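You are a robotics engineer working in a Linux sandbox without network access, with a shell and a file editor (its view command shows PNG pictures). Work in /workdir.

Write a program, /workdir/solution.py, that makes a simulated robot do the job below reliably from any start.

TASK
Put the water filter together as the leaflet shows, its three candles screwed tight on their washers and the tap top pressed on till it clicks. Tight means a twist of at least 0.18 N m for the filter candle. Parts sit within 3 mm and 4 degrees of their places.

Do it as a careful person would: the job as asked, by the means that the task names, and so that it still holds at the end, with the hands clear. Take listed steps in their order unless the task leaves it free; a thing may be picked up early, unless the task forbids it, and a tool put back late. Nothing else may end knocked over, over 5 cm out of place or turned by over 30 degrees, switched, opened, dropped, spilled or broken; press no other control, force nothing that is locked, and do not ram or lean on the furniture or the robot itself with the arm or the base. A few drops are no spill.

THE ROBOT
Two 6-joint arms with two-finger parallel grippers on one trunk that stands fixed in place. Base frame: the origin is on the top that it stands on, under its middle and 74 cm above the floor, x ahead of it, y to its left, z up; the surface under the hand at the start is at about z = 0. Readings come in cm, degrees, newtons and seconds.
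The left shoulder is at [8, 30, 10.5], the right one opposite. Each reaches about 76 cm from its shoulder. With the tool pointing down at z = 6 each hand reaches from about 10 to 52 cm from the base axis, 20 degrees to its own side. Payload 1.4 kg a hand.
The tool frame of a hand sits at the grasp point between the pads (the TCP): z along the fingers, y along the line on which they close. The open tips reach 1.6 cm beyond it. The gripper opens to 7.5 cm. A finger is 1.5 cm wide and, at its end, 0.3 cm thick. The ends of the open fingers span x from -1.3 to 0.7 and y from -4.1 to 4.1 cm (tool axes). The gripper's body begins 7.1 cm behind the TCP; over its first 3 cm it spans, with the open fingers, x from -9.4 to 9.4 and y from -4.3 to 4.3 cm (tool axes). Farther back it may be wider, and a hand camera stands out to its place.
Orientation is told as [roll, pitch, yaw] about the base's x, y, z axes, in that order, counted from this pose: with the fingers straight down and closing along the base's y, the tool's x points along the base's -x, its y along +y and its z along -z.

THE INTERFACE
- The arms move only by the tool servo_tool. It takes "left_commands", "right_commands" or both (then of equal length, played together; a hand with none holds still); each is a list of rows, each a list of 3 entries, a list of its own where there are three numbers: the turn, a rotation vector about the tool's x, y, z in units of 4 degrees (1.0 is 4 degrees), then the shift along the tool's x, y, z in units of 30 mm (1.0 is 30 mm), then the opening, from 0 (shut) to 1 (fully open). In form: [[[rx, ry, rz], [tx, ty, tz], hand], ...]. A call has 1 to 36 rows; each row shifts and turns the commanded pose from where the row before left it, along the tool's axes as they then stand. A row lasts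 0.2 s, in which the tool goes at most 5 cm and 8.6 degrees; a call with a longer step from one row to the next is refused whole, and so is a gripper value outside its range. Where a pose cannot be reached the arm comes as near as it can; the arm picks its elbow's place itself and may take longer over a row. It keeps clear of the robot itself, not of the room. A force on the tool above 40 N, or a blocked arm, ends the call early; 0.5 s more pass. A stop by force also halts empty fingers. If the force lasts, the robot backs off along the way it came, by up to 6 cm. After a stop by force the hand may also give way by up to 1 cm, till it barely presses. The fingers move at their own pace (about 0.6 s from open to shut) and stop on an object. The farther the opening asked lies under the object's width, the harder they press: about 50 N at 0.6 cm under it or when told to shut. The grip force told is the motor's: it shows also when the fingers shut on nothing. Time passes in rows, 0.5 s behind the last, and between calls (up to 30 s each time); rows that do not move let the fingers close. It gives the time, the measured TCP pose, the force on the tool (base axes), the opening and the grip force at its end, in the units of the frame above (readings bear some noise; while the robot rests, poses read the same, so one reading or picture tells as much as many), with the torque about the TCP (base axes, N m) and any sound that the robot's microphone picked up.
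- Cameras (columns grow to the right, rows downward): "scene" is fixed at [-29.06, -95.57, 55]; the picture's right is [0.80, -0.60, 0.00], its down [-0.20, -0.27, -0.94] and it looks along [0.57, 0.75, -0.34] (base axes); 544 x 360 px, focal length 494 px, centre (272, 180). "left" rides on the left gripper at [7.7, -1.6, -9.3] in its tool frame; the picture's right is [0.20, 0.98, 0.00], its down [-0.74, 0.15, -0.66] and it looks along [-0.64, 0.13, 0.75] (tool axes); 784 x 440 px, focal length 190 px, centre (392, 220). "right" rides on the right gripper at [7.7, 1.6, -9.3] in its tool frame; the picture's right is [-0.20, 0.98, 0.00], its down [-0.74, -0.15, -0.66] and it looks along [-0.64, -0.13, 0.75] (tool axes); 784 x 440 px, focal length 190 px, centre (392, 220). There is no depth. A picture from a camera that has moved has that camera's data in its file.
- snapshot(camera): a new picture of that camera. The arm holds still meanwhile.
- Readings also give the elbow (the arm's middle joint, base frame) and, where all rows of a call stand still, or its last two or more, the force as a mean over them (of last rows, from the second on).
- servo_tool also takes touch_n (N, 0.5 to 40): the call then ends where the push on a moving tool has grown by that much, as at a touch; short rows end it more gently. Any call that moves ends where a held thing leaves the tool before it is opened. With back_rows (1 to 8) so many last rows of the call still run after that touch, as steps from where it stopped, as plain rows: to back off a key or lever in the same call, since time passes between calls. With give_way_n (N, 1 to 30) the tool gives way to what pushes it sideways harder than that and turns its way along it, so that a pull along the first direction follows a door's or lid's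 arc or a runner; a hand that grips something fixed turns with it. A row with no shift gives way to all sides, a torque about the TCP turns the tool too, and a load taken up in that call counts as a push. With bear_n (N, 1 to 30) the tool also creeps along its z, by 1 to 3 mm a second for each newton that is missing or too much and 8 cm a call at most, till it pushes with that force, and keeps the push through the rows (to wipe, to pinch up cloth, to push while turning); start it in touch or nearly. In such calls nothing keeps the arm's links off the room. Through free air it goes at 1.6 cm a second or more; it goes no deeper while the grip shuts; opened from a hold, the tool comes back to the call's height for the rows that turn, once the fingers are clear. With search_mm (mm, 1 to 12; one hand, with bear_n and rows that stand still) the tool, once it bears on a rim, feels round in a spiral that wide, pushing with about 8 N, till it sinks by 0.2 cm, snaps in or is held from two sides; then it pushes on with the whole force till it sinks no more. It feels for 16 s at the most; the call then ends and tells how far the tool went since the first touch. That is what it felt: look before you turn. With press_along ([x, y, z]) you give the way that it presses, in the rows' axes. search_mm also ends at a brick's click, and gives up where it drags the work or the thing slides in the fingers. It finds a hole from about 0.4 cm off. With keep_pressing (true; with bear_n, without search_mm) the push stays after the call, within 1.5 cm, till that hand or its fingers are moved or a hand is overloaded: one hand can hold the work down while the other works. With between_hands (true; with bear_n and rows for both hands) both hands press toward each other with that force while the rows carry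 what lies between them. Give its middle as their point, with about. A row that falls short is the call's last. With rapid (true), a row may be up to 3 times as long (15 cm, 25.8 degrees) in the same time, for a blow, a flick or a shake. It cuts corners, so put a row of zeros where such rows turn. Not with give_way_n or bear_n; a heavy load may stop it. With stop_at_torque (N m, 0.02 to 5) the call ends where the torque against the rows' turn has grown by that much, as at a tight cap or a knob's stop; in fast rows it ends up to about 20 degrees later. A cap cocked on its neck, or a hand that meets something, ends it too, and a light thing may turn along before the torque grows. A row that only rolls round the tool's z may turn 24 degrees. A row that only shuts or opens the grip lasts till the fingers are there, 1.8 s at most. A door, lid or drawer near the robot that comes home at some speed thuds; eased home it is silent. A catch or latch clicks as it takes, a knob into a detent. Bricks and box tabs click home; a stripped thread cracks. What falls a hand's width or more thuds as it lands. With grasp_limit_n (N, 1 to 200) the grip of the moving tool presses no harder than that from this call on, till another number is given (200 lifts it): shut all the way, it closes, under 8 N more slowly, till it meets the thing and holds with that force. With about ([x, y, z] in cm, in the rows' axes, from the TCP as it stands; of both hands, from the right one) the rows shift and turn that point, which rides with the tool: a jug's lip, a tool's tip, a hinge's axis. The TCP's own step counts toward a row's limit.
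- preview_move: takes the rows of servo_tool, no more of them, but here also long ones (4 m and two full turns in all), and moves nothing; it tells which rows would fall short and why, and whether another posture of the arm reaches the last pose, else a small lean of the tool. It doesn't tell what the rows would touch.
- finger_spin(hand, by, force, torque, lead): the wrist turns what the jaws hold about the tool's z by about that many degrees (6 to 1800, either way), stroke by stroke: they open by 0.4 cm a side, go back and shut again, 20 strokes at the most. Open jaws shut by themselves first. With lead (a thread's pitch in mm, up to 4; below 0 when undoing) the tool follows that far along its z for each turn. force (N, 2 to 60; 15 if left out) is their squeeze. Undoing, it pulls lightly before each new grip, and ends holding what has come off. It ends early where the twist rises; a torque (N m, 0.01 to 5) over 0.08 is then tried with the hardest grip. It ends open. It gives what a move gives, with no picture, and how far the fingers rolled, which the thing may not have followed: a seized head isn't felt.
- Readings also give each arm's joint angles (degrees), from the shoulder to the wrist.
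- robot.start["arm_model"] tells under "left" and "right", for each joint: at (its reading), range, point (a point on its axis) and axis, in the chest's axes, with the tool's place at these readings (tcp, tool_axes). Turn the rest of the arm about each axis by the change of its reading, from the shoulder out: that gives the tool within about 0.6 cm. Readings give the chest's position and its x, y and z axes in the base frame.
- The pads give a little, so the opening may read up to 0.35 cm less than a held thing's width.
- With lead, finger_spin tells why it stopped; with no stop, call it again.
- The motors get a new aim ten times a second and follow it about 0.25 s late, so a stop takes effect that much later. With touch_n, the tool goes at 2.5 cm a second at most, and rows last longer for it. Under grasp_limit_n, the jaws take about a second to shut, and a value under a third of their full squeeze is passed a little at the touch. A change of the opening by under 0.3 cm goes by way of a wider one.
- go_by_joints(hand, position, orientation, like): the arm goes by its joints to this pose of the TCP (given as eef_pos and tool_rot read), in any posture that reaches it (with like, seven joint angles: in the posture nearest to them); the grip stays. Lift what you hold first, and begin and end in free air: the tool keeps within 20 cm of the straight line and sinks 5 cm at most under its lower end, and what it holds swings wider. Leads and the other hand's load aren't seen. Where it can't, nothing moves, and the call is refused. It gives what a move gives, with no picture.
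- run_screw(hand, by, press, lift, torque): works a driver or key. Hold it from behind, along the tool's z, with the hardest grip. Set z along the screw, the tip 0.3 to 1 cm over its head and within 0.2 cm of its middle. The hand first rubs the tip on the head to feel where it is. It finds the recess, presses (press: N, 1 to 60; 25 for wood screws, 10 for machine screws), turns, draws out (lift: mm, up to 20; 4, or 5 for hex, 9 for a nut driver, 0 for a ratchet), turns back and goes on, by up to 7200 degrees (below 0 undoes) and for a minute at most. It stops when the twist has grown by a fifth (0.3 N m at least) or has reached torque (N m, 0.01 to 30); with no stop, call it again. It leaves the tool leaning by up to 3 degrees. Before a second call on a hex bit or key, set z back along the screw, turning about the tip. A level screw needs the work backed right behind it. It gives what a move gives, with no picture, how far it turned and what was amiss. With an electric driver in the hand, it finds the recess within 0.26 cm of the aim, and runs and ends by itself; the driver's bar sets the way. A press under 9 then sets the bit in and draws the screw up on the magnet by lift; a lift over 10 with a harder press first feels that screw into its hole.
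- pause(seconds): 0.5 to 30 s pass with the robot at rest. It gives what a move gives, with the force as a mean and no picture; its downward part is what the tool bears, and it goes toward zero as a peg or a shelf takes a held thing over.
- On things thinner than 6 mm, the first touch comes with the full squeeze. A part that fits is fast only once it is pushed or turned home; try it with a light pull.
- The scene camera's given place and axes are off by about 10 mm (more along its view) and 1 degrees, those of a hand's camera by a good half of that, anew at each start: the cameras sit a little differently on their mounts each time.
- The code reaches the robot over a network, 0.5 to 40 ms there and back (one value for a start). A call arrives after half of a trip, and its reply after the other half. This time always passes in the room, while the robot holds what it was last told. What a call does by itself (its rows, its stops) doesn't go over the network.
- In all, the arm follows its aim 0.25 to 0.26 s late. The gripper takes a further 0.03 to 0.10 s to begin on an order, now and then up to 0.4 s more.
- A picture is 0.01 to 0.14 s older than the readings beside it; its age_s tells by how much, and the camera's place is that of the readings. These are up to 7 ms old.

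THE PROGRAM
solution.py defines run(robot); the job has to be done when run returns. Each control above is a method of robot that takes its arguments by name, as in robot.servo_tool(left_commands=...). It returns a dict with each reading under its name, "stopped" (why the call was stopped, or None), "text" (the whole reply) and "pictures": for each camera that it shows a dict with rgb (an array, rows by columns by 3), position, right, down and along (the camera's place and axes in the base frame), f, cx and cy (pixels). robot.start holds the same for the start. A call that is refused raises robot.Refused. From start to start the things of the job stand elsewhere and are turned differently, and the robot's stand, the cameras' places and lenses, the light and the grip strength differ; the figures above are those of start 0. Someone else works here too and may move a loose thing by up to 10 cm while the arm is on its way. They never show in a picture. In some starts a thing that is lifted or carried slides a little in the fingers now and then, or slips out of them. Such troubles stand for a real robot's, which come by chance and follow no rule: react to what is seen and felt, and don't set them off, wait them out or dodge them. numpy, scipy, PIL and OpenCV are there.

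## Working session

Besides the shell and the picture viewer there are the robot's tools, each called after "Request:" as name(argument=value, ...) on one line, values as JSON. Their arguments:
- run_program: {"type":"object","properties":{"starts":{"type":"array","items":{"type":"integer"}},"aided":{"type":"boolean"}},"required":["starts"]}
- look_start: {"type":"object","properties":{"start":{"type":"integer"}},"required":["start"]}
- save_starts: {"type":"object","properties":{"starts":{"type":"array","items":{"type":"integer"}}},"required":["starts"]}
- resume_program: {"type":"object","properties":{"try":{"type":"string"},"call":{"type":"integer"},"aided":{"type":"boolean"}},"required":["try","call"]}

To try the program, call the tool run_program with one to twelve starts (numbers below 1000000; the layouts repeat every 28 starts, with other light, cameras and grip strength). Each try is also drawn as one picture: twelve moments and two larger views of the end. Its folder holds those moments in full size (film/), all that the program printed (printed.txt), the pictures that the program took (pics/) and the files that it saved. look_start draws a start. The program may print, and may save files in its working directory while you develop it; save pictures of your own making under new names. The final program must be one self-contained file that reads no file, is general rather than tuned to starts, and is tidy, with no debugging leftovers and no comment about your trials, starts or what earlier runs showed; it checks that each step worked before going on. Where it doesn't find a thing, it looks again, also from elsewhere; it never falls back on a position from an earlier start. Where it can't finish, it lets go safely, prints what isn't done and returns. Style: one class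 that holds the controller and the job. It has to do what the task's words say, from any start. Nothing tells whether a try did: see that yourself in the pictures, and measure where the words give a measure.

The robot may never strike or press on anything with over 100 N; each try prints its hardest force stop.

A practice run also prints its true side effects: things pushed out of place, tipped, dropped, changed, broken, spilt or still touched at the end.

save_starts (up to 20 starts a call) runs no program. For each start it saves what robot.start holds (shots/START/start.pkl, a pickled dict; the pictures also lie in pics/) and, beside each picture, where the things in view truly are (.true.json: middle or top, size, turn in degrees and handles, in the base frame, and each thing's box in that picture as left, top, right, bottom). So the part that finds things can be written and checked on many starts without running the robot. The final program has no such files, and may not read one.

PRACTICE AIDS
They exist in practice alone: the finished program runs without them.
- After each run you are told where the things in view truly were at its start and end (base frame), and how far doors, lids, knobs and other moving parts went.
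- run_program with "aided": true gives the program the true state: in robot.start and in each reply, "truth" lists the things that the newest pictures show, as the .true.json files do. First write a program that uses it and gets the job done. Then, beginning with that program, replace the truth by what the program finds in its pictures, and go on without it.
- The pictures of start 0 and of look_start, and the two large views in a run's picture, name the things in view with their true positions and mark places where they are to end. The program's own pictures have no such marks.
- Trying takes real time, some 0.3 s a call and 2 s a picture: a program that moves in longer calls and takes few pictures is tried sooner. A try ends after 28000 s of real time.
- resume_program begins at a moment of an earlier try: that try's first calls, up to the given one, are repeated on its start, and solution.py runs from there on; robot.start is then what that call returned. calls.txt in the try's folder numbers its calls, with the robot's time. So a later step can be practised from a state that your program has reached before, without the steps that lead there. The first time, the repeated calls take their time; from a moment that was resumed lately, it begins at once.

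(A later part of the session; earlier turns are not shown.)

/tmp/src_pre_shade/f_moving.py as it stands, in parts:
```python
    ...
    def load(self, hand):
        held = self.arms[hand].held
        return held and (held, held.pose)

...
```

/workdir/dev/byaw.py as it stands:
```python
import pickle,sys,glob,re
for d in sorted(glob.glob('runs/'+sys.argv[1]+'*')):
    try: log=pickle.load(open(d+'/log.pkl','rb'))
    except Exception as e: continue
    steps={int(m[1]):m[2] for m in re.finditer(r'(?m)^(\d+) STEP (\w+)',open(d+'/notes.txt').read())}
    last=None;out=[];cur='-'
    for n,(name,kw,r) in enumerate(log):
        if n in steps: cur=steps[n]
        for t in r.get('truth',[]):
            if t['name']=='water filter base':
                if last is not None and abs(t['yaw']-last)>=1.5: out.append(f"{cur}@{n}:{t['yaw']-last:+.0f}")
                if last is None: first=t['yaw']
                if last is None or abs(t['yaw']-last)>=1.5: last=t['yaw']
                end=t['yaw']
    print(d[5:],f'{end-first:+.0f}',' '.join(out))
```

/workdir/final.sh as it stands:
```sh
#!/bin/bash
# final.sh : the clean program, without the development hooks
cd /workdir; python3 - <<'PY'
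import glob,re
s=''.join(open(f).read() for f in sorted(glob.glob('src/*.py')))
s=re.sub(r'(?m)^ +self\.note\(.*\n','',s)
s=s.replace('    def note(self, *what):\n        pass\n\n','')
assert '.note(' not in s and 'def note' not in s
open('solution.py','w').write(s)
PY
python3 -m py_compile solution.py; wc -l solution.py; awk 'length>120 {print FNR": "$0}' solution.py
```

Request:
resume_program(try="062_start163", call=72, aided=true)

```text
start 163: the program ran to its end; ended at 136 s after 1 calls; force stops 0; side effects: wf button is still touched; picture: runs/064_start163/film.png
truly, at the start (base frame, cm): water filter base middle [39.7, 15.0, 8.8], turned -90.0 degrees; tap seal middle [54.6, 5.5, 1.3], turned 156.0 degrees; candle deck middle [32.9, 44.5, 2.1], turned -90.0 degrees; sealing washer middle [17.2, 3.9, 0.4], turned 138.0 degrees; sealing washer middle [19.9, 19.2, 0.4], turned 51.0 degrees; sealing washer middle [30.0, -2.2, 0.4], turned -5.0 degrees; upper tank middle [53.6, 37.5, 5.6], turned -97.0 degrees; filter lid middle [31.8, -15.4, 1.4], turned -90.0 degrees; strainer cup middle [50.2, -3.2, 1.4], turned -90.0 degrees; filler cap middle [50.5, -14.4, 1.5], turned -93.0 degrees; tap top middle [11.7, -13.0, 1.6], turned 151.0 degrees; filter candle middle [32.2, 30.3, 4.2], turned 161.0 degrees; filter candle middle [60.6, 23.3, 4.2], turned -109.0 degrees; idli mould middle [46.5, -32.3, 2.1], turned -110.0 degrees; idli mould middle [30.0, -33.3, 2.1], turned -55.0 degrees; steamer hood middle [51.0, -50.0, 8.8], turned -90.0 degrees
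truly, at the end (base frame, cm): water filter base middle [39.7, 15.0, 8.8], turned -90.0 degrees; candle deck middle [32.9, 44.5, 2.1], turned -90.0 degrees; sealing washer middle [17.2, 3.9, 0.4], turned 138.0 degrees; sealing washer middle [19.9, 19.2, 0.4], turned 51.0 degrees; sealing washer middle [30.0, -2.2, 0.4], turned -5.0 degrees; upper tank middle [53.6, 37.5, 5.6], turned -97.0 degrees; filter lid middle [31.8, -15.4, 1.4], turned -90.0 degrees; strainer cup middle [50.2, -3.2, 1.4], turned -90.0 degrees; filler cap middle [50.5, -14.4, 1.5], turned -93.0 degrees; tap top middle [29.1, 15.0, 8.9], turned -118.0 degrees; filter candle middle [32.2, 30.3, 4.2], turned 161.0 degrees; filter candle middle [60.6, 23.3, 4.2], turned -109.0 degrees; idli mould middle [27.9, -49.0, 2.1], turned -90.0 degrees; idli mould middle [30.0, -33.3, 2.1], turned -55.0 degrees; post knob middle [23.0, -62.0, 1.1], turned -90.0 degrees; steamer hood middle [51.0, -50.0, 8.8], turned -90.0 degrees
{'name': 'water filter base', 'centre': [39.7, 15.0, 8.8], 'size': [18.1, 23.6, 17.5], 'yaw': -90.0, 'tilt': 0, 'foot_top_z': [0.0, 17.5]}
{'name': 'tap seal', 'centre': [29.4, 15.0, 8.1], 'size': [1.3, 1.3, 2.5], 'yaw': 97.0, 'tilt': 0, 'foot_top_z': [6.8, 9.3]}
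{'name': 'tap top', 'centre': [29.1, 15.0, 8.9], 'size': [3.1, 3.1, 3.2], 'yaw': -118.0, 'tilt': 9, 'foot_top_z': [7.0, 10.8]}
```

Request:
resume_program(try="062_start163", call=106, aided=true)

```text
start 163: the program ran to its end; ended at 181 s after 1 calls; force stops 0; side effects: none; picture: runs/065_start163/film.png
truly, at the start (base frame, cm): water filter base middle [39.7, 15.0, 8.8], turned -90.0 degrees; tap seal middle [54.6, 5.5, 1.3], turned 156.0 degrees; candle deck middle [32.9, 44.5, 2.1], turned -90.0 degrees; sealing washer middle [17.2, 3.9, 0.4], turned 138.0 degrees; sealing washer middle [19.9, 19.2, 0.4], turned 51.0 degrees; sealing washer middle [30.0, -2.2, 0.4], turned -5.0 degrees; upper tank middle [53.6, 37.5, 5.6], turned -97.0 degrees; filter lid middle [31.8, -15.4, 1.4], turned -90.0 degrees; strainer cup middle [50.2, -3.2, 1.4], turned -90.0 degrees; filler cap middle [50.5, -14.4, 1.5], turned -93.0 degrees; tap top middle [11.7, -13.0, 1.6], turned 151.0 degrees; filter candle middle [32.2, 30.3, 4.2], turned 161.0 degrees; filter candle middle [60.6, 23.3, 4.2], turned -109.0 degrees; idli mould middle [46.5, -32.3, 2.1], turned -110.0 degrees; idli mould middle [30.0, -33.3, 2.1], turned -55.0 degrees; steamer hood middle [51.0, -50.0, 8.8], turned -90.0 degrees
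truly, at the end (base frame, cm): water filter base middle [39.7, 15.0, 8.8], turned -90.0 degrees; candle deck middle [32.9, 44.5, 2.1], turned -90.0 degrees; sealing washer middle [17.2, 3.9, 0.4], turned 138.0 degrees; sealing washer middle [19.9, 19.2, 0.4], turned 51.0 degrees; upper tank middle [53.6, 37.5, 5.6], turned -97.0 degrees; filter lid middle [31.8, -15.4, 1.4], turned -90.0 degrees; strainer cup middle [50.2, -3.2, 1.4], turned -90.0 degrees; filler cap middle [50.5, -14.4, 1.5], turned -93.0 degrees; filter candle middle [32.2, 30.3, 4.2], turned 161.0 degrees; filter candle middle [60.6, 23.3, 4.2], turned -109.0 degrees; idli mould middle [27.9, -49.0, 2.1], turned -90.0 degrees; idli mould middle [30.0, -33.3, 2.1], turned -55.0 degrees; post knob middle [23.0, -62.0, 1.1], turned -90.0 degrees; steamer hood middle [51.0, -50.0, 8.8], turned -90.0 degrees; steamer dish middle [37.5, -66.0, 7.9], turned -90.0 degrees; idli mould middle [46.5, -32.3, 2.1], turned -110.0 degrees
{'name': 'water filter base', 'centre': [39.7, 15.0, 8.8], 'size': [18.1, 23.6, 17.5], 'yaw': -90.0, 'tilt': 0, 'foot_top_z': [0.0, 17.5]}
```

```bash
cd /workdir; ./final.sh; cmp solution.py /tmp/final_v5.py && echo same
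```

```text
2174 solution.py
same
```

View /tmp/tap163.png

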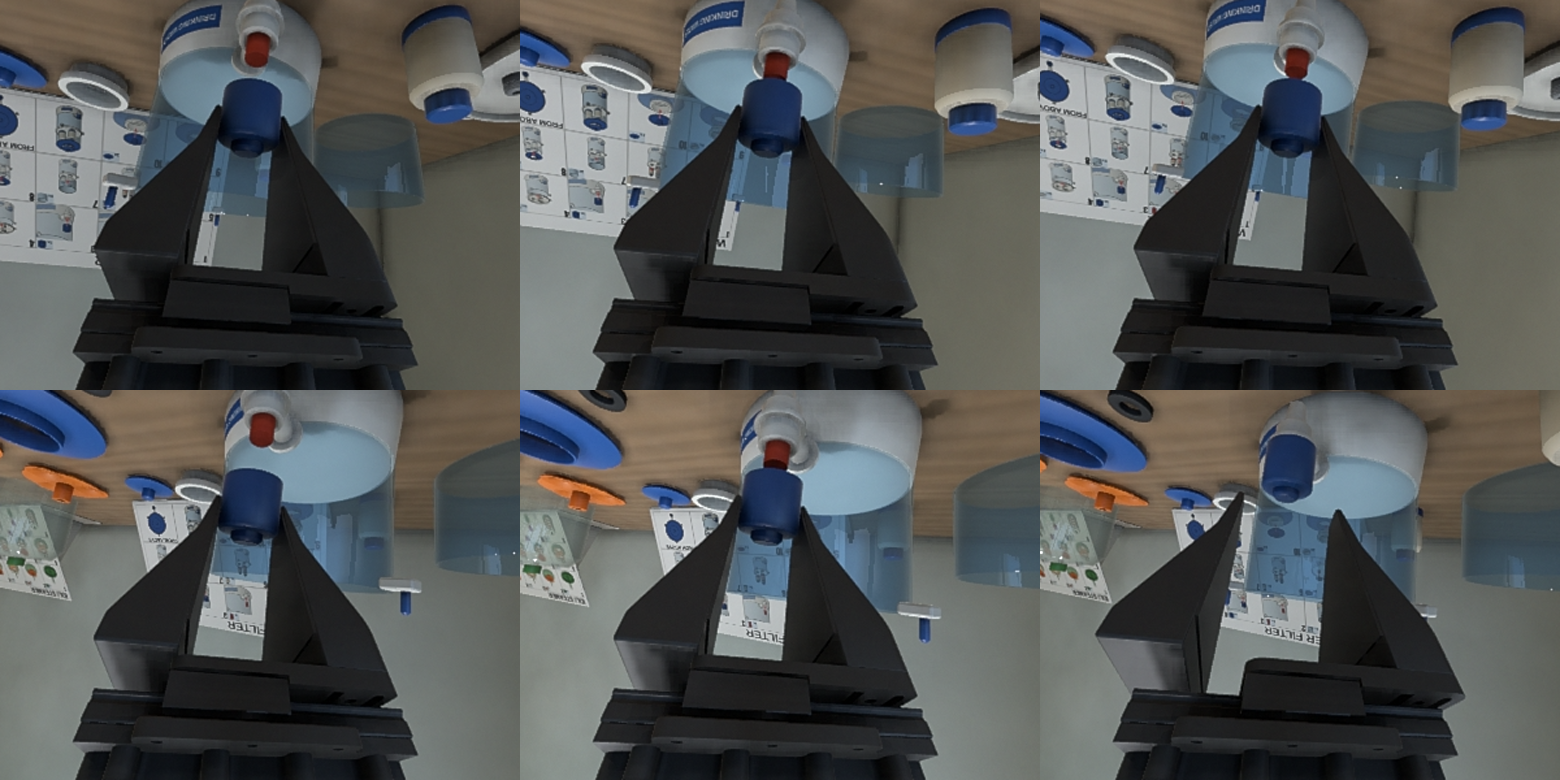

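```bash
cd /workdir; for r in 063_start163 060_start706; do echo == $r; grep -E "swing|stroke|STEP candle" runs/$r/notes.txt | awk '{print}' | cut -c1-110 | awk '/STEP/ {print; next} {a[NR]=$0} /stroke/ {next} { if ($4+0>0.12 || $4=="inf") print }' ; done | head -90
```

```text
== 063_start163
174 STEP candle t 257.8 cpu 25
269 swing 19 0.38 [1.5, -2.9, 3.1] (124.0, 17.2, 0) (-90.0, 0)
270 swing 16 0.46 [-0.2, -3.0, 0.8] (121.0, 17.2, 0) (-91.0, 0)
271 swing 13 0.37 [-0.7, -1.4, 1.2] (118.0, 17.2, 0) (-93.0, 0)
278 STEP candle t 410.5 cpu 33
365 swing -71 0.46 [-3.9, -2.2, -1.7] (-118.0, 17.2, 1) (-94.0, 1)
372 swing 35 0.38 [-0.2, -0.7, -0.3] (-120.0, 17.2, 0) (-94.0, 0)
373 swing 32 0.34 [-0.3, -2.7, 1.2] (-122.0, 17.2, 0) (-95.0, 0)
374 swing 29 0.44 [-2.0, -1.5, 0.0] (-124.0, 17.2, 0) (-96.0, 0)
375 swing 26 0.39 [-0.1, -1.3, 0.9] (-127.0, 17.2, 0) (-99.0, 0)
382 STEP candle t 566.2 cpu 40
471 swing -77 0.62 [-1.5, -2.4, -0.2] (-52.0, 17.2, 0) (-99.0, 0)
472 swing -80 0.33 [-0.6, -0.2, -0.4] (-54.0, 17.2, 0) (-100.0, 0)
473 swing -83 0.29 [-0.5, -0.7, -0.4] (-57.0, 17.2, 0) (-101.0, 0)
480 swing 27 0.27 [-0.6, -2.8, 0.9] (-56.0, 17.2, 0) (-100.0, 0)
481 swing 24 0.28 [-1.4, -1.3, 0.3] (-57.0, 17.2, 0) (-101.0, 0)
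482 swing 21 0.47 [-1.1, -0.8, -0.3] (-59.0, 17.2, 0) (-103.0, 0)
483 swing 18 0.3 [-1.2, -0.4, -1.0] (-61.0, 17.2, 0) (-105.0, 0)
== 060_start706
161 STEP candle t 240.4 cpu 26
252 swing 3 0.14 [-1.4, -0.8, 1.0] (71.0, 17.2, 0) (30.0, 0)
253 swing 0 0.32 [-0.6, -1.1, 0.9] (69.0, 17.2, 0) (30.0, 0)
254 swing -3 0.19 [-2.4, 0.2, -0.6] (68.0, 17.2, 0) (30.0, 0)
255 swing -6 0.22 [-0.2, -0.4, -0.3] (66.0, 17.2, 0) (28.0, 0)
256 swing -9 0.32 [-1.2, -1.0, 1.7] (65.0, 17.2, 0) (27.0, 0)
257 swing -12 0.26 [-3.2, 1.0, 0.6] (63.0, 17.2, 0) (26.0, 0)
258 swing -15 0.33 [-1.7, -0.9, 2.0] (60.0, 17.2, 1) (23.0, 1)
259 swing -18 0.31 [-1.5, -0.3, 0.0] (57.0, 17.2, 1) (21.0, 1)
266 STEP candle t 403.5 cpu 34
349 swing 2 0.38 [-0.6, -3.5, 3.7] (-43.0, 17.2, 0) (21.0, 0)
350 swing -1 0.3 [-0.9, -0.8, 1.1] (-46.0, 17.2, 0) (20.0, 0)
351 swing -4 0.28 [-1.5, -2.4, 1.6] (-48.0, 17.2, 0) (19.0, 0)
352 swing -7 0.3 [-0.3, -1.5, 1.4] (-51.0, 17.2, 0) (17.0, 0)
353 swing -10 0.4 [0.8, -2.2, 2.2] (-53.0, 17.2, 0) (15.0, 0)
360 STEP candle t 551.3 cpu 42
450 swing 11 0.23 [0.0, -4.4, 2.7] (4.0, 17.2, 0) (15.0, 0)
451 swing 8 0.34 [-1.2, -2.9, 0.8] (3.0, 17.2, 0) (15.0, 0)
452 swing 5 0.38 [-0.3, -2.7, 0.8] (2.0, 17.2, 0) (15.0, 0)
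453 swing 2 0.46 [0.5, -2.8, 0.6] (0.0, 17.2, 0) (14.0, 0)
```

```bash
cd /workdir; cat src/g_planning.py | sed -n 125,193p; ls runs | sed 's/_.*//' | uniq -c | tr '\n' ' '
```

```text
                hand, part, shift(*spot, 0), self.rises(part, None))) for hand in hands), key=lambda plan: plan.ease)
            if plan.ease > best.ease + 0.05:
                plan.ease, plan.spot = min(plan.ease, self.supposing(part, shift(*spot, 0), worth)), spot
                best = max(best, plan, key=lambda plan: plan.ease)
            if best.ease > 1.2:
                break
        return best

    def drag_plan(self, worth):
        """A way to slide the filter by its tap, to a pose of which the function tells how much it is worth.

        It follows the tap like a trailer: lengthwise it slides, sideways it swings about its far edge.
        """
        base, (tilts, yaws) = self.all_of("base")[0], grid(TILTS[TILTS >= 0], YAWS).T
        grips = shift(*TAP) @ turn(2, yaws) @ grip_pose(TAP_HOLD, tilts)
        eases = {hand: self.ease(hand, None, TAP_HOLD, base.pose @ grips, [0, 4]) for hand in SIDES}
        hand, best = max(SIDES, key=lambda hand: eases[hand].max()), Record(ease=-9)
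        grip, riders = grips[eases[hand].argmax()], [part for part in self.parts if part.parent]
        edge = shift(SOLIDS["base"][0, 3], 0, 0)

        def onward():
            return min(self.ease(hand, None, TAP_HOLD, base.pose @ grip[None], [0, 4])[0], worth())
        for push, swing in grid([0, -4, 4, -7, 7], [0, 12, -12, 24, -24]):
            swung = base.pose @ edge @ turn(2, swing) @ inv(edge)
            goal = swung @ shift(push, 0, 0)
            cost = norm((goal - base.pose)[:2, 3]) / 50
            most = min(eases[hand].max(), 1.0) - cost
            if most <= best.ease:
                continue
            q = self.joints_for(hand, np.array(between(base.pose, swung, 1, 3) + between(swung, goal, 1, 3)) @ grip)
            free = self.clearance(hand, q, load=(base, inv(grip)), ignore=riders)
            if (free > np.minimum(0.1 * np.arange(1, len(q) + 1), 0.4)).all():
                ease = min(self.supposing(base, goal, onward) - cost, most)
                if ease > best.ease:
                    best = Record(hand=hand, part=base, ease=ease, grip=grip, swung=swung, goal=goal)
        return best

    def easing_move(self, part, seat):
        """The best move that makes a part easier to fit: of the part itself, or of another that is in the way."""
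        def access():
            sideways = [] if stands(self.pose(part)) else [self.side_plan(part).ease]
            return max([self.pick_eases(hand, part).max() for hand in SIDES] + sideways)
        moves, now = [self.relay_plan(part, lambda: self.direct_plan(part, seat).ease)], access()
        if not stands(self.pose(part)) and moves[0].ease < 0.7:
            moves.append(self.side_plan(part))
        for other in self.parts if now < 0.8 else []:
            if (other is not part and not other.parent and other.kind != "base"
                    and self.supposing(other, shift(-99, 0, 0), access) > now + 0.4):
                moves.append(self.relay_plan(other, access))
        if max(now, *(move.ease for move in moves)) < 0.2:
            moves.append(self.drag_plan(access))
        return max(moves, key=lambda move: move.ease)

    def turn_seat(self, hand, part, seat):
        """Turns and cants the seat the way that suits the hand that holds the part; gives the ease of that.

        High up, the cant lets the hand lean more; on the table, less.
        """
        yaws, cants = grid(np.arange(0, 360, 120 if part.kind == "deck" and seat.on else 5),
                           np.arange(0, SEATS[part.kind].cant + 1, 4)).T
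        toward = turn(2, heading(part.pose[1, :2]) - 90) @ shift(0, 0, SEATS[part.kind].entry)
        raised = shift(0, 0, SOLIDS[part.kind][:, 3].max() * np.sin(cants * DEG))
        canted = toward @ raised @ turn(1, -cants if seat.on else cants) @ inv(toward)
        poses = shift(*seat.place) @ turn(2, yaws) @ canted
        tools = self.pose(seat.on) @ poses @ inv(part.pose)
        ease = self.ease(hand, part, self.arms[hand].hold, tools, self.rises(part, seat.on))
        best = (ease * cant_worth(part.kind, cants)).argmax()
        seat.pose, seat.rest = poses[best], shift(*seat.place) @ turn(2, yaws[best])
        return ease.max()
      1 002       1 004       1 005       1 006       3 007       3 008       3 009       1 010       1 011       1 012       1 013       1 014       1 015       1 016       1 017       1 018       3 019       1 020       6 021       6 022      12 023       8 024       4 025       1 026       4 027       3 028       6 029       7 033       7 034       1 035       8 036      10 037      12 038      12 039       4 040      12 041      11 042       4 043       1 044       1 045      12 046       1 047      12 048       1 049       4 050       4 051       3 052      12 053       1 054       1 057      12 058       2 059       6 060      12 061      12 062       2 063       1 064       1 065 
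```

```bash
cd /workdir; python3 dev/byaw.py 04 | awk '{print $2}' | sort -n | uniq -c | tr '\n' ';'; echo; tail -1 runs/051_start666/calls.txt; ls runs/051_start666 | head -5; cat > solution.py <<'E'
def run(robot):
    robot.snapshot(camera="left")
E
```

```text
      1 -38;      1 -11;      3 -10;      7 -9;      2 -8;      3 -7;      2 -6;      1 -5;      1 -4;      3 -3;      2 -2;      6 +0;      1 +14;      1 +23;      1 +24;
100 164.1 s servo_tool
calls.txt
ck_end.pkl
film
film.png
log.pkl
```

Request:
resume_program(try="051_start666", call=110, aided=true)

```text
refused: call: 1 to 100 in that try
```

```bash
cd /workdir; ./final.sh; cmp solution.py /tmp/final_v5.py && echo same
```

```text
2174 solution.py
same
```

```bash
cd /workdir; python3 dev/byaw.py 04 | awk '$2<-20 || $2>12' | cut -c1-250; cat > solution.py <<'E'
def run(robot):
    robot.snapshot(camera="left")
E
```

```text
040_start632 +23 -@41:+22
040_start634 +14 -@26:+12 -@36:+2
040_start635 +24 -@25:+21 -@35:+3
047_start665 -38 -@27:-9 -@37:-2 -@47:-2 -@57:-3 -@67:-2 -@75:-20
```

Request:
resume_program(try="051_start666", call=100, aided=true)

```text
start 666: the program ran to its end; ended at 164 s after 1 calls; force stops 0; side effects: none; picture: runs/066_start666/film.png
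truly, at the start (base frame, cm): water filter base middle [36.0, 12.5, 8.8], turned -91.0 degrees; tap seal middle [26.3, -1.8, 1.3], turned 72.0 degrees; candle deck middle [27.6, 39.6, 2.1], turned -179.0 degrees; sealing washer middle [19.3, -7.1, 0.4], turned 44.0 degrees; sealing washer middle [6.8, 5.6, 0.4], turned -175.0 degrees; sealing washer middle [17.1, 2.5, 0.4], turned -27.0 degrees; upper tank middle [49.0, 35.1, 5.6], turned 104.0 degrees; filter lid middle [25.5, -20.5, 1.4], turned -90.0 degrees; strainer cup middle [42.1, -7.5, 1.4], turned -38.0 degrees; filler cap middle [41.4, -19.7, 1.5], turned -102.0 degrees; tap top middle [9.8, -13.0, 1.6], turned 39.0 degrees; filter candle middle [15.0, 24.5, 4.2], turned -66.0 degrees; filter candle middle [57.2, 18.8, 4.2], turned 139.0 degrees; filter candle middle [15.8, 10.5, 4.2], turned -16.0 degrees; idli mould middle [41.5, -37.3, 2.1], turned -110.0 degrees; idli mould middle [25.0, -38.3, 2.1], turned -55.0 degrees
truly, at the end (base frame, cm): water filter base middle [35.4, 9.2, 8.8], turned -58.0 degrees; candle deck middle [27.6, 39.6, 2.1], turned -179.0 degrees; sealing washer middle [19.3, -7.1, 0.4], turned 44.0 degrees; sealing washer middle [6.8, 5.6, 0.4], turned -175.0 degrees; sealing washer middle [17.1, 2.5, 0.4], turned -27.0 degrees; upper tank middle [49.0, 35.1, 5.6], turned 104.0 degrees; filter lid middle [25.5, -20.5, 1.4], turned -90.0 degrees; strainer cup middle [42.1, -7.5, 1.4], turned -38.0 degrees; filler cap middle [41.4, -19.7, 1.5], turned -102.0 degrees; tap top middle [26.6, 3.7, 8.7], turned 163.0 degrees; filter candle middle [15.0, 24.5, 4.2], turned -66.0 degrees; filter candle middle [57.2, 18.8, 4.2], turned 139.0 degrees; filter candle middle [15.8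, 10.5, 4.2], turned -16.0 degrees; idli mould middle [25.0, -38.3, 2.1], turned -55.0 degrees; idli mould middle [22.9, -54.0, 2.1], turned -90.0 degrees; steamer hood middle [46.0, -55.0, 8.8], turned -90.0 degrees
```

```bash
cd /workdir; ./final.sh; cmp solution.py /tmp/final_v5.py && echo same
```

```text
2174 solution.py
same
```

```bash
cd /workdir; sed -n 1287,1386p solution.py
```

```text
    def play(self, hand, poses, **options):
        """Leads a hand through poses, given as its readings would be; tells why it was stopped, if it was."""
        arm = self.arms[hand]
        q = joint_angles(hand, np.array(poses)) - JOINT_MIDDLE
        poses = link_frames(hand, JOINT_MIDDLE + np.clip(q, -JOINT_RANGE - 1, JOINT_RANGE + 1))[6]
        poses = [pose for a, b in zip([arm.aim, *poses], poses) for pose in between(a, b, 4.8, 8.4)]
        for first in range(0, len(poses), 36):
            chunk = np.array(poses[first:first + 36])
            steps = [as_motion(step) for step in inv([arm.aim, *chunk[:-1]]) @ chunk]
            rows = [[(s[3:] / (4 * DEG)).tolist(), (s[:3] / 3).tolist(), float(arm.gap / FULL_GAP)] for s in steps]
            try:
                reply = self.robot.servo_tool(**{hand + "_commands": rows}, **options)
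            except self.robot.Refused as refusal:
                raise Setback("a move was refused (%s)" % refusal)
            self.take_reading(reply, hand, joint_angles(hand, chunk))
            hindered = next((why for why in ("out of reach", "leant on something") if why in reply["text"]), None)
            stopped = reply["stopped"] or hindered
            arm.aim = self.read_pose(hand) if stopped else chunk[-1]
            if hindered:
                arm.refused = np.vstack([arm.refused, arm.q])
            if arm.held and not arm.gap and not self.grips(hand):
                raise Setback("the %s has slipped out of the fingers" % arm.held.kind)
            if stopped:
                return stopped
        return None

    def grips(self, hand):
        gap = self.reply[hand + "_finger_gap"]
        return gap > 0.15 and abs(gap - self.arms[hand].hold.width + 0.1) < 0.4

    def go(self, hand, goal):
        """Takes the tool to the pose by a free path."""
        arm, q = self.arms[hand], self.joints_for(hand, goal)
        corners = next(filter(len, (self.route(hand, q, spare) for spare in (1.8, 1.3, 0.9))), None)
        if corners is None:
            arm.refused = np.vstack([arm.refused, q])
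            raise Setback("no free path for the %s hand" % hand)
        corners, poses = np.vstack([joint_angles(hand, arm.aim), corners[1:] + arm.trim]), []
        for a, b in zip(corners, corners[1:]):
            fine = link_frames(hand, np.linspace(a, b, 13))[6]
            steps = np.array([as_motion(step) for step in inv(fine[:-1]) @ fine[1:]])
            rows = 12 * 1.57 * max(norm(steps[:, :3], axis=1).max() / 3, norm(steps[:, 3:], axis=1).max() / (6.5 * DEG))
            share = (1 - np.cos(np.linspace(0, np.pi, int(rows) + 3)[1:, None])) / 2
            poses += list(link_frames(hand, a + share * (b - a))[6])
        stopped = self.play(hand, poses)
        if stopped or norm((self.read_pose(hand) - arm.aim)[:3, 3]) > 2:
            raise Setback("the %s hand did not arrive (%s)" % (hand, stopped))
        self.learn_trailing(hand)

    def line(self, hand, goal, step=1.0):
        """Readings along a straight line to the pose, in steps of at most this length."""
        arm = self.arms[hand]
        end = link_frames(hand, self.joints_for(hand, goal) + arm.trim)[6]
        return between(arm.aim, end, step, min(6 * step, 7))

    def slide(self, hand, goal, step=1.0, **options):
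        return self.play(hand, self.line(hand, goal, step), **options)

    def settle(self, hand, goal, within=1.3):
        """Slides to the pose through free air."""
        stopped = self.slide(hand, goal)
        self.insist_on_arrival(hand, goal, 0 if stopped else within)
        self.learn_trailing(hand)

    def insist_on_arrival(self, hand, goal, within):
        """A pose that the hand is kept from is shunned from then on."""
        arm = self.arms[hand]
        if norm((self.pose(hand) - goal)[:3, 3]) > within:
            arm.refused, arm.trim = np.vstack([arm.refused, self.joints_for(hand, goal)]), np.zeros(6)
            raise Setback("the %s hand was held up" % hand)

    def learn_trailing(self, hand):
        """The soft joints rest a little off their aim; later moves allow for that."""
        arm = self.arms[hand]
        off = norm((link_frames(hand, arm.q + arm.trim)[6] - arm.aim)[:3, 3])
        arm.trim += np.clip(1.5 * off, 0.3, 0.8) * np.clip(joint_angles(hand, arm.aim) - arm.q - arm.trim, -2, 2)

    def set_gap(self, hand, gap, **options):
        self.arms[hand].gap = gap
        self.play(hand, [self.arms[hand].aim], **options)

    def clear_of(self, hand, T, distance):
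        """Of the poses that far behind or above T, the one with the freest straight way."""
        level, share = shift(*T[:3, 3]) @ turn(2, heading(T[:2, 1]) - 90), np.array([[0.35], [0.7], [1]])
        slope, tilt = grid(np.arange(10, 91, 16), [0, 6, 12, -6]).T
        poses = (level @ shift(-distance * share * np.cos(slope * DEG), 0, distance * share * np.sin(slope * DEG))
                 @ turn(1, -tilt * share) @ inv(level) @ T)
        free = self.clearance(hand, self.joints_for(hand, poses.reshape(-1, 4, 4)), load=self.load(hand), fine=0.6)
        free = np.minimum(free, 2).reshape(3, -1)
        return poses[-1, (free.mean(0) + free.min(0) - abs(slope + lean(T) - 90) / 150 - abs(tilt) / 50).argmax()]

    def rise(self, hand, height):
        """Straight up, tilting outward no more than the joints need."""
        start, poses = self.pose(hand), []
        outward = turn(2, self.arms[hand].q[0])
        tilts = outward @ turn(1, -np.arange(0, 50.0)) @ inv(outward)
        for z in np.linspace(start[2, 3], height, 12)[1:]:
            q = self.joints_for(hand, shift(*start[:2, 3], z) @ tilts @ shift(*-start[:3, 3]) @ start)
            poses.append(link_frames(hand, q[np.minimum(joint_margin(q), 6).argmax()])[6])
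        self.play(hand, poses)
```

View /workdir/runs/062_start160/film.png

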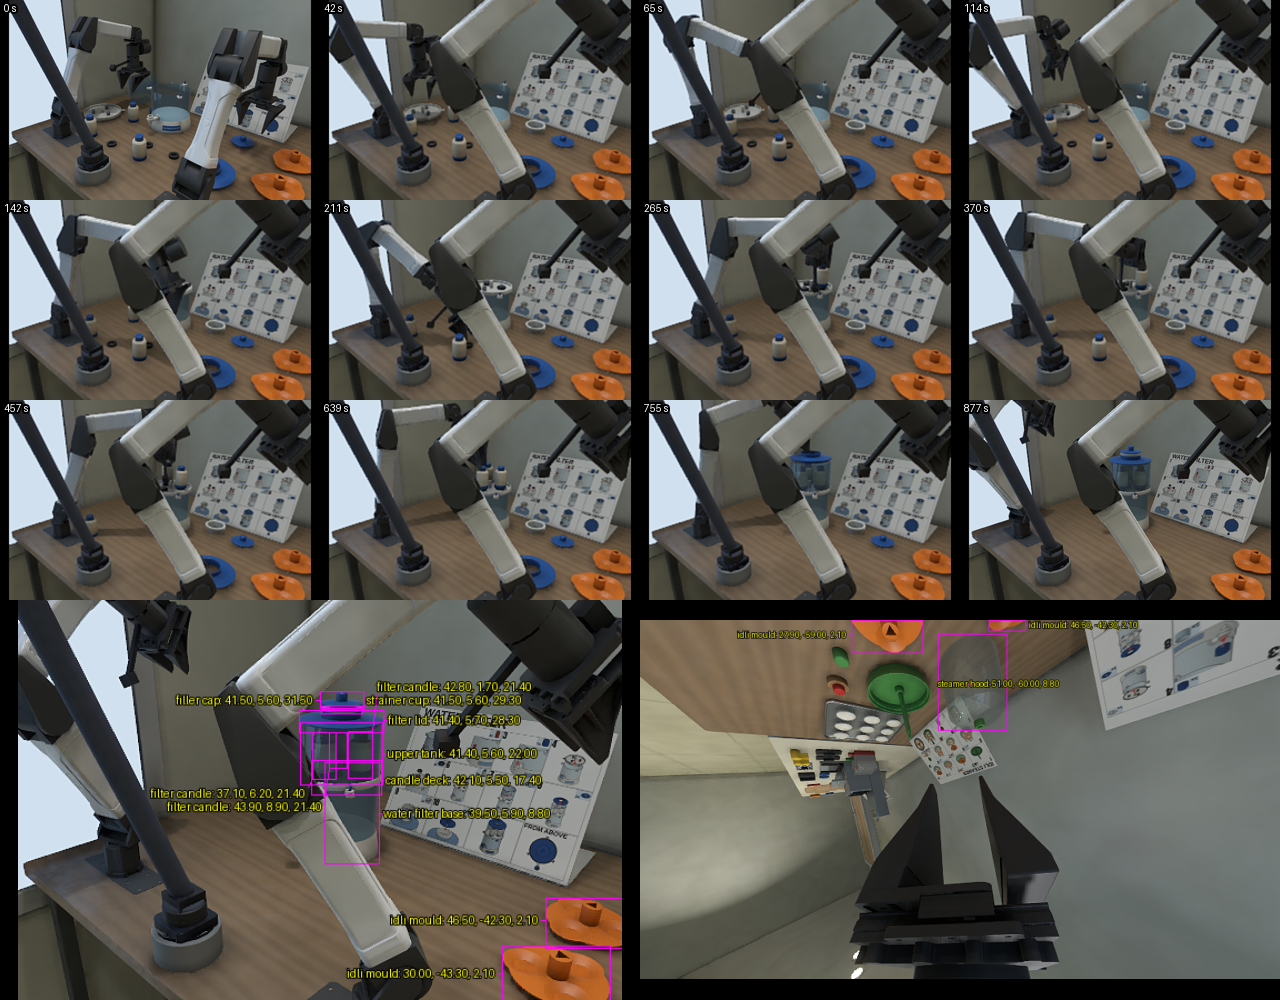

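```bash
cd /workdir; python3 - <<'E'
import pickle,glob,re,numpy as np
for d in sorted(glob.glob('runs/06[03]*')+glob.glob('runs/059*')+glob.glob('runs/04[68]*')):
    try: log=pickle.load(open(d+'/log.pkl','rb'))
    except Exception: continue
    notes=open(d+'/notes.txt').read()
    steps={int(m[1]):m[2] for m in re.finditer(r'(?m)^(\d+) STEP (\w+)',notes)}
    what={int(m[1]):m[2] for m in re.finditer(r'(?m)^(\d+) (shut|lower|swing)',notes)}
    cur='-';out=[]
    for n,(name,kw,r) in enumerate(log):
        if name=='servo_tool':
            f=max(np.linalg.norm(r[h+'_contact_force']) for h in('left','right'))
            if f>20: out.append(f"{cur}@{n}:{what.get(n,what.get(n+1,'?')+'-1')}:{f:.0f}")
        if n in steps: cur=steps[n]
    print(d[5:],' '.join(out))
E
```

```text
059_start127 
059_start146 
060_start678 
060_start683 
060_start687 
060_start700 
060_start706 
060_start715 
063_start160 
063_start163 
```

```bash
cd /workdir; python3 - <<'E'
import pickle,re,difflib
def calls(d):
    L=[l.split() for l in open(d+'/calls.txt')];t=0;o=[]
    for n,s,_,k in L: o.append((int(n),k[:2],round(float(s)-t,1)));t=float(s)
    return o
a,b=calls('runs/062_start160'),calls('runs/063_start160')
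notes=open('runs/063_start160/notes.txt').read()
lab={int(m[1]):m[2] for m in re.finditer(r'(?m)^(\d+) (shut|lower|STEP \w+)',notes)}
# dynamic alignment on kind and duration
import numpy as np
D=np.zeros((len(a)+1,len(b)+1));D[:,0]=np.arange(len(a)+1);D[0]=np.arange(len(b)+1)
c=lambda x,y: 9 if x[1]!=y[1] else min(abs(x[2]-y[2]),1.5)
for i in range(1,len(a)+1):
    for j in range(1,len(b)+1): D[i,j]=min(D[i-1,j]+1,D[i,j-1]+1,D[i-1,j-1]+c(a[i-1],b[j-1]))
i,j=len(a),len(b);P=[]
while i and j:
    if abs(D[i,j]-D[i-1,j-1]-c(a[i-1],b[j-1]))<1e-9: P.append((a[i-1],b[j-1]));i-=1;j-=1
    elif abs(D[i,j]-D[i-1,j]-1)<1e-9: P.append((a[i-1],None));i-=1
    else: P.append((None,b[j-1]));j-=1
for x,y in P[::-1]:
    l=y and lab.get(y[0],'')
    if (l and l!='lower') or not x or not y or abs(x[2]-y[2])>.45: print(x,y,l or '')
E
```

```text
(16, 'sn', 0.0) (16, 'sn', 0.0) STEP seal
(25, 'se', 0.8) None 
(26, 'se', 0.7) None 
(27, 'se', 1.0) (25, 'se', 0.9) shut
(43, 'sn', 0.1) (41, 'sn', 0.0) STEP tap
None (49, 'se', 0.8) 
(51, 'se', 0.9) (50, 'se', 0.9) shut
(54, 'se', 5.4) (53, 'se', 7.1) 
None (61, 'se', 5.0) lower
(66, 'sn', 0.1) (66, 'sn', 0.0) STEP deck
(67, 'se', 4.6) (67, 'se', 6.5) 
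(74, 'se', 0.9) (74, 'se', 0.9) shut
(77, 'se', 7.0) (77, 'se', 6.3) 
(82, 'se', 0.7) None 
(89, 'sn', 0.0) (88, 'sn', 0.0) STEP washer
(98, 'se', 1.5) (97, 'se', 1.5) shut
None (105, 'sn', 0.1) 
(106, 'se', 0.7) None 
None (108, 'se', 4.9) lower
(113, 'sn', 0.0) (113, 'sn', 0.0) STEP washer
None (122, 'se', 1.1) 
(122, 'se', 1.5) (123, 'se', 1.5) shut
(132, 'se', 4.9) None 
(137, 'sn', 0.0) (137, 'sn', 0.1) STEP washer
(146, 'se', 1.0) (146, 'se', 1.4) shut
None (156, 'se', 5.0) lower
None (157, 'se', 4.9) lower
(160, 'sn', 0.0) (162, 'sn', 0.0) STEP candle
(168, 'se', 1.4) (170, 'se', 1.4) shut
(171, 'se', 6.9) (173, 'se', 6.3) 
None (179, 'se', 0.8) 
(182, 'se', 5.4) (185, 'se', 6.0) 
(253, 'se', 2.8) (256, 'se', 2.2) 
(254, 'sn', 0.1) (257, 'sn', 0.0) STEP candle
(263, 'se', 1.0) (266, 'se', 1.0) shut
(266, 'se', 6.4) (269, 'se', 7.4) 
None (273, 'se', 1.1) 
(275, 'se', 5.9) (279, 'se', 5.4) 
(344, 'se', 3.6) (348, 'se', 4.7) 
(346, 'se', 2.9) (350, 'se', 2.2) 
(347, 'sn', 0.0) (351, 'sn', 0.1) STEP candle
(348, 'se', 5.6) (352, 'se', 4.8) 
(358, 'se', 0.7) None 
(359, 'se', 0.9) (362, 'se', 0.9) shut
(364, 'se', 1.3) (367, 'se', 1.8) 
(366, 'se', 1.0) (369, 'se', 1.5) 
None (370, 'sn', 0.1) 
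None (449, 'se', 1.3) 
(447, 'se', 3.7) (452, 'se', 7.5) 
(450, 'sn', 0.0) (455, 'sn', 0.0) STEP tank
(451, 'se', 6.7) (456, 'se', 4.7) 
(458, 'se', 1.0) (463, 'se', 0.9) shut
(461, 'se', 7.2) (466, 'se', 8.2) 
None (467, 'se', 0.8) 
None (472, 'se', 0.7) 
(472, 'sn', 0.0) (479, 'sn', 0.0) STEP lid
(473, 'se', 2.7) None 
(474, 'sn', 0.1) None 
(475, 'se', 6.3) (480, 'se', 5.8) 
(484, 'se', 0.9) (489, 'se', 1.0) shut
(487, 'se', 8.0) (492, 'se', 7.0) 
(488, 'sn', 0.0) None 
(489, 'se', 1.7) None 
(494, 'se', 0.7) None 
(499, 'sn', 0.0) (501, 'sn', 0.0) STEP strainer
(500, 'se', 5.2) None 
None (509, 'se', 0.8) 
None (510, 'se', 0.7) 
(508, 'se', 0.9) (511, 'se', 1.0) shut
None (514, 'se', 8.7) 
(511, 'se', 6.7) (515, 'se', 1.7) 
(518, 'se', 0.7) None 
(522, 'se', 5.0) None 
(526, 'sn', 0.1) (528, 'sn', 0.0) STEP cap
None (529, 'se', 5.7) 
None (537, 'se', 0.7) 
(534, 'se', 0.9) (538, 'se', 1.0) shut
(549, 'se', 7.7) (553, 'se', 6.9) 
(558, 'se', 1.0) (562, 'se', 0.9) shut
```

```bash
cd /workdir; cat > solution.py <<'E'
def run(robot):
    print(robot.start["text"])
    r = robot.snapshot(camera="left")
    for t in r.get("truth", []):
        if t["name"] in ("sealing washer",):
            print(t)
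E
```

```text
(no output)
```

Request:
resume_program(try="062_start160", call=146, aided=true)

```text
start 160: the program ran to its end; ended at 215 s after 1 calls; force stops 1, the hardest at 40 N; side effects: wf washer1 is still touched; picture: runs/067_start160/film.png
truly, at the start (base frame, cm): water filter base middle [39.7, 5.0, 8.8], turned -90.0 degrees; tap seal middle [50.0, 23.2, 1.3], turned 111.0 degrees; candle deck middle [28.5, 35.3, 2.1], turned -1.0 degrees; sealing washer middle [14.4, 10.0, 0.4], turned -13.0 degrees; sealing washer middle [22.7, -0.2, 0.4], turned -74.0 degrees; sealing washer middle [23.7, -11.3, 0.4], turned -36.0 degrees; upper tank middle [56.5, 36.1, 5.6], turned -169.0 degrees; filter lid middle [23.9, -24.4, 1.4], turned -88.0 degrees; strainer cup middle [49.6, -11.9, 1.4], turned -104.0 degrees; filler cap middle [47.8, -24.5, 1.5], turned -21.0 degrees; tap top middle [45.3, 18.7, 1.6], turned -15.0 degrees; filter candle middle [15.6, -3.2, 4.2], turned 101.0 degrees; filter candle middle [13.6, 21.6, 4.2], turned -71.0 degrees; filter candle middle [33.7, 19.3, 4.2], turned -176.0 degrees; idli mould middle [46.5, -42.3, 2.1], turned -110.0 degrees; idli mould middle [30.0, -43.3, 2.1], turned -55.0 degrees
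truly, at the end (base frame, cm): water filter base middle [39.7, 5.0, 8.8], turned -90.0 degrees; candle deck middle [42.4, 5.0, 17.4], turned -90.0 degrees; sealing washer middle [43.7, 8.6, 16.8], turned -39.0 degrees; sealing washer middle [22.6, -0.4, 0.5], turned -74.0 degrees; sealing washer middle [43.6, 1.4, 16.8], turned 13.0 degrees; filter lid middle [23.9, -24.4, 1.4], turned -88.0 degrees; strainer cup middle [49.6, -11.9, 1.4], turned -104.0 degrees; filler cap middle [47.8, -24.5, 1.5], turned -21.0 degrees; tap top middle [29.3, 5.0, 8.7], turned 17.0 degrees; filter candle middle [15.6, -3.2, 4.2], turned 101.0 degrees; filter candle middle [13.6, 21.6, 4.2], turned -71.0 degrees; filter candle middle [33.7, 19.3, 4.2], turned -176.0 degrees; idli mould middle [30.0, -43.3, 2.1], turned -55.0 degrees; idli mould middle [27.9, -59.0, 2.1], turned -90.0 degrees; idli mould middle [46.5, -42.3, 2.1], turned -110.0 degrees; steamer hood middle [51.0, -60.0, 8.8], turned -90.0 degrees
time_s: 215.1
left_eef_pos: [22.85, 0.42, 1.27]
left_tool_rot: [-2.1, -42.8, -67.5]
left_contact_force: [-1.7, 2.4, 5.6]
left_mean force: [-1.17, 2.31, 4.13]
left_torque: [0.06, -0.06, 0.12]
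left_finger_gap: 3.45
left_grip_force: 54.1
left_joint angles: [56.8, -2.4, 0.0, 142.5, -2.2, 80.7, -7.9]
left_elbow: [6.57, 29.03, 36.97]
right_eef_pos: [21.32, -42.81, 35.38]
right_tool_rot: [0.0, -51.9, -39.8]
right_contact_force: [-0.4, -0.7, 0.8]
right_mean force: [0.23, 0.24, -0.18]
right_torque: [-0.02, -0.01, 0.0]
right_finger_gap: 7.5
right_grip_force: 0.2
right_joint angles: [-40.0, -30.0, 0.0, 80.2, 77.9, 89.9, -0.1]
right_elbow: [-2.18, -22.62, 33.13]
left joints allow a turn about the tool's z of: [110.0, -130.0]
chest position: [0.01, -0.01, 10.5]
chest axes: [[1.0, 0.0, 0.0], [0.0, 1.0, 0.0], [0.0, 0.0, 1.0]]
stops so far: 1, the hardest at 40 N
{'name': 'sealing washer', 'centre': [43.7, 8.6, 16.8], 'size': [3.7, 3.5, 0.8], 'yaw': -39.0, 'tilt': 0, 'foot_top_z': [16.4, 17.2]}
{'name': 'sealing washer', 'centre': [22.6, -0.4, 0.5], 'size': [3.7, 3.5, 0.8], 'yaw': -74.0, 'tilt': 0, 'foot_top_z': [0.0, 0.9]}
{'name': 'sealing washer', 'centre': [43.6, 1.4, 16.8], 'size': [3.7, 3.5, 0.8], 'yaw': 13.0, 'tilt': 0, 'foot_top_z': [16.4, 17.2]}
```

```bash
cd /workdir; ./final.sh; cmp solution.py /tmp/final_v5.py && echo same
```

```text
2174 solution.py
same
```

```bash
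cd /workdir; sed -n 138,147p runs/062_start160/calls.txt | tr '\n' ';'; cat > solution.py <<'E'
def run(robot):
    print([l for l in robot.start["text"].split("\n") if "stop" in l or "left_contact" in l or "left_eef" in l], robot.start["stopped"])
E
```

```text
138 208.4 s servo_tool;139 208.4 s snapshot;140 210.6 s servo_tool;141 210.6 s snapshot;142 212.0 s servo_tool;143 212.1 s snapshot;144 213.0 s servo_tool;145 214.1 s servo_tool;146 215.1 s servo_tool;147 216.6 s servo_tool;
```

Request:
resume_program(try="062_start160", call=145)

```text
start 160: the program ran to its end; ended at 214 s after 0 calls; force stops 1, the hardest at 40 N; side effects: none; picture: runs/068_start160/film.png
truly, at the start (base frame, cm): water filter base middle [39.7, 5.0, 8.8], turned -90.0 degrees; tap seal middle [50.0, 23.2, 1.3], turned 111.0 degrees; candle deck middle [28.5, 35.3, 2.1], turned -1.0 degrees; sealing washer middle [14.4, 10.0, 0.4], turned -13.0 degrees; sealing washer middle [22.7, -0.2, 0.4], turned -74.0 degrees; sealing washer middle [23.7, -11.3, 0.4], turned -36.0 degrees; upper tank middle [56.5, 36.1, 5.6], turned -169.0 degrees; filter lid middle [23.9, -24.4, 1.4], turned -88.0 degrees; strainer cup middle [49.6, -11.9, 1.4], turned -104.0 degrees; filler cap middle [47.8, -24.5, 1.5], turned -21.0 degrees; tap top middle [45.3, 18.7, 1.6], turned -15.0 degrees; filter candle middle [15.6, -3.2, 4.2], turned 101.0 degrees; filter candle middle [13.6, 21.6, 4.2], turned -71.0 degrees; filter candle middle [33.7, 19.3, 4.2], turned -176.0 degrees; idli mould middle [46.5, -42.3, 2.1], turned -110.0 degrees; idli mould middle [30.0, -43.3, 2.1], turned -55.0 degrees
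truly, at the end (base frame, cm): water filter base middle [39.7, 5.0, 8.8], turned -90.0 degrees; tap seal middle [29.4, 5.0, 8.1], turned 85.0 degrees; candle deck middle [42.4, 5.0, 17.4], turned -90.0 degrees; sealing washer middle [43.7, 8.6, 16.8], turned -39.0 degrees; sealing washer middle [22.7, -0.2, 0.4], turned -74.0 degrees; sealing washer middle [43.6, 1.4, 16.8], turned 13.0 degrees; upper tank middle [56.5, 36.1, 5.6], turned -169.0 degrees; filter lid middle [23.9, -24.4, 1.4], turned -88.0 degrees; strainer cup middle [49.6, -11.9, 1.4], turned -104.0 degrees; filler cap middle [47.8, -24.5, 1.5], turned -21.0 degrees; tap top middle [29.3, 5.0, 8.7], turned 17.0 degrees; filter candle middle [15.6, -3.2, 4.2], turned 101.0 degrees; filter candle middle [13.6, 21.6, 4.2], turned -71.0 degrees; filter candle middle [33.7, 19.3, 4.2], turned -176.0 degrees; idli mould middle [30.0, -43.3, 2.1], turned -55.0 degrees; idli mould middle [27.9, -59.0, 2.1], turned -90.0 degrees
['left_eef_pos: [22.84, 0.58, 1.28]', 'left_contact_force: [-1.3, 4.1, 6.9]', 'stops so far: 1, the hardest at 40 N'] None
```

```bash
cd /workdir; cp solution.py /tmp/probe.py; ./final.sh; cmp solution.py /tmp/final_v5.py && echo same
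```

```text
2174 solution.py
same
```

```bash
cd /workdir; cp /tmp/probe.py solution.py; sed -n 1,145p runs/062_start160/calls.txt | awk '{d=$2-t; t=$2; if ($4!="snapshot") printf "%s:%.1f ", $1,d; else printf "| "}'
```

```text
1:6.1 | 3:3.4 | 5:6.3 | 7:5.7 | 9:5.0 | 11:2.3 | 13:2.9 | 15:2.3 | 17:7.4 18:3.6 | 20:2.1 | 22:1.3 | 24:0.9 25:0.8 26:0.7 27:1.0 28:1.5 | 30:5.7 | 32:2.2 | 34:1.2 | 36:1.8 37:4.9 38:5.0 39:1.1 40:0.7 41:1.0 42:1.3 | 44:7.5 | 46:2.2 | 48:1.5 | 50:1.0 51:0.9 52:1.3 | 54:5.4 | 56:2.2 | 58:1.2 | 60:1.7 61:1.2 62:1.1 63:0.7 64:1.0 65:1.3 | 67:4.6 | 69:2.0 | 71:1.4 | 73:0.9 74:0.9 75:1.5 | 77:7.0 | 79:1.1 | 81:0.9 82:0.7 83:0.8 84:1.5 85:1.1 86:0.8 87:0.9 88:1.4 | 90:5.2 | 92:2.2 | 94:1.3 | 96:1.0 97:1.1 98:1.5 99:1.5 | 101:5.6 | 103:1.3 | 105:0.9 106:0.7 107:0.7 108:1.8 109:1.3 110:0.8 111:0.9 112:1.4 | 114:7.4 | 116:2.0 | 118:1.3 | 120:1.0 121:0.9 122:1.5 123:1.5 | 125:6.5 | 127:1.1 | 129:0.9 130:0.7 131:1.8 132:4.9 133:1.4 134:0.7 135:0.9 136:1.4 | 138:5.8 | 140:2.2 | 142:1.4 | 144:0.9 145:1.1 
```

Request:
resume_program(try="062_start160", call=66)

```text
start 160: the program ran to its end; ended at 109 s after 0 calls; force stops 1, the hardest at 40 N; side effects: none; picture: runs/069_start160/film.png
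truly, at the start (base frame, cm): water filter base middle [39.7, 5.0, 8.8], turned -90.0 degrees; tap seal middle [50.0, 23.2, 1.3], turned 111.0 degrees; candle deck middle [28.5, 35.3, 2.1], turned -1.0 degrees; sealing washer middle [14.4, 10.0, 0.4], turned -13.0 degrees; sealing washer middle [22.7, -0.2, 0.4], turned -74.0 degrees; sealing washer middle [23.7, -11.3, 0.4], turned -36.0 degrees; upper tank middle [56.5, 36.1, 5.6], turned -169.0 degrees; filter lid middle [23.9, -24.4, 1.4], turned -88.0 degrees; strainer cup middle [49.6, -11.9, 1.4], turned -104.0 degrees; filler cap middle [47.8, -24.5, 1.5], turned -21.0 degrees; tap top middle [45.3, 18.7, 1.6], turned -15.0 degrees; filter candle middle [15.6, -3.2, 4.2], turned 101.0 degrees; filter candle middle [13.6, 21.6, 4.2], turned -71.0 degrees; filter candle middle [33.7, 19.3, 4.2], turned -176.0 degrees; idli mould middle [46.5, -42.3, 2.1], turned -110.0 degrees; idli mould middle [30.0, -43.3, 2.1], turned -55.0 degrees
truly, at the end (base frame, cm): water filter base middle [39.7, 5.0, 8.8], turned -90.0 degrees; candle deck middle [28.5, 35.3, 2.1], turned -1.0 degrees; sealing washer middle [14.4, 10.0, 0.4], turned -13.0 degrees; sealing washer middle [22.7, -0.2, 0.4], turned -74.0 degrees; sealing washer middle [23.7, -11.3, 0.4], turned -36.0 degrees; upper tank middle [56.5, 36.1, 5.6], turned -169.0 degrees; filter lid middle [23.9, -24.4, 1.4], turned -88.0 degrees; strainer cup middle [49.6, -11.9, 1.4], turned -104.0 degrees; filler cap middle [47.8, -24.5, 1.5], turned -21.0 degrees; tap top middle [29.3, 5.0, 8.7], turned 17.0 degrees; filter candle middle [15.6, -3.2, 4.2], turned 101.0 degrees; filter candle middle [13.6, 21.6, 4.2], turned -71.0 degrees; filter candle middle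 [33.7, 19.3, 4.2], turned -176.0 degrees; idli mould middle [30.0, -43.3, 2.1], turned -55.0 degrees; idli mould middle [27.9, -59.0, 2.1], turned -90.0 degrees; idli mould middle [46.5, -42.3, 2.1], turned -110.0 degrees
[] None
```

```bash
cd /workdir; ./final.sh; cmp solution.py /tmp/final_v5.py && echo same
```

```text
2174 solution.py
same
```

```bash
cd /workdir; cp /tmp/probe.py solution.py
```

```text
(no output)
```

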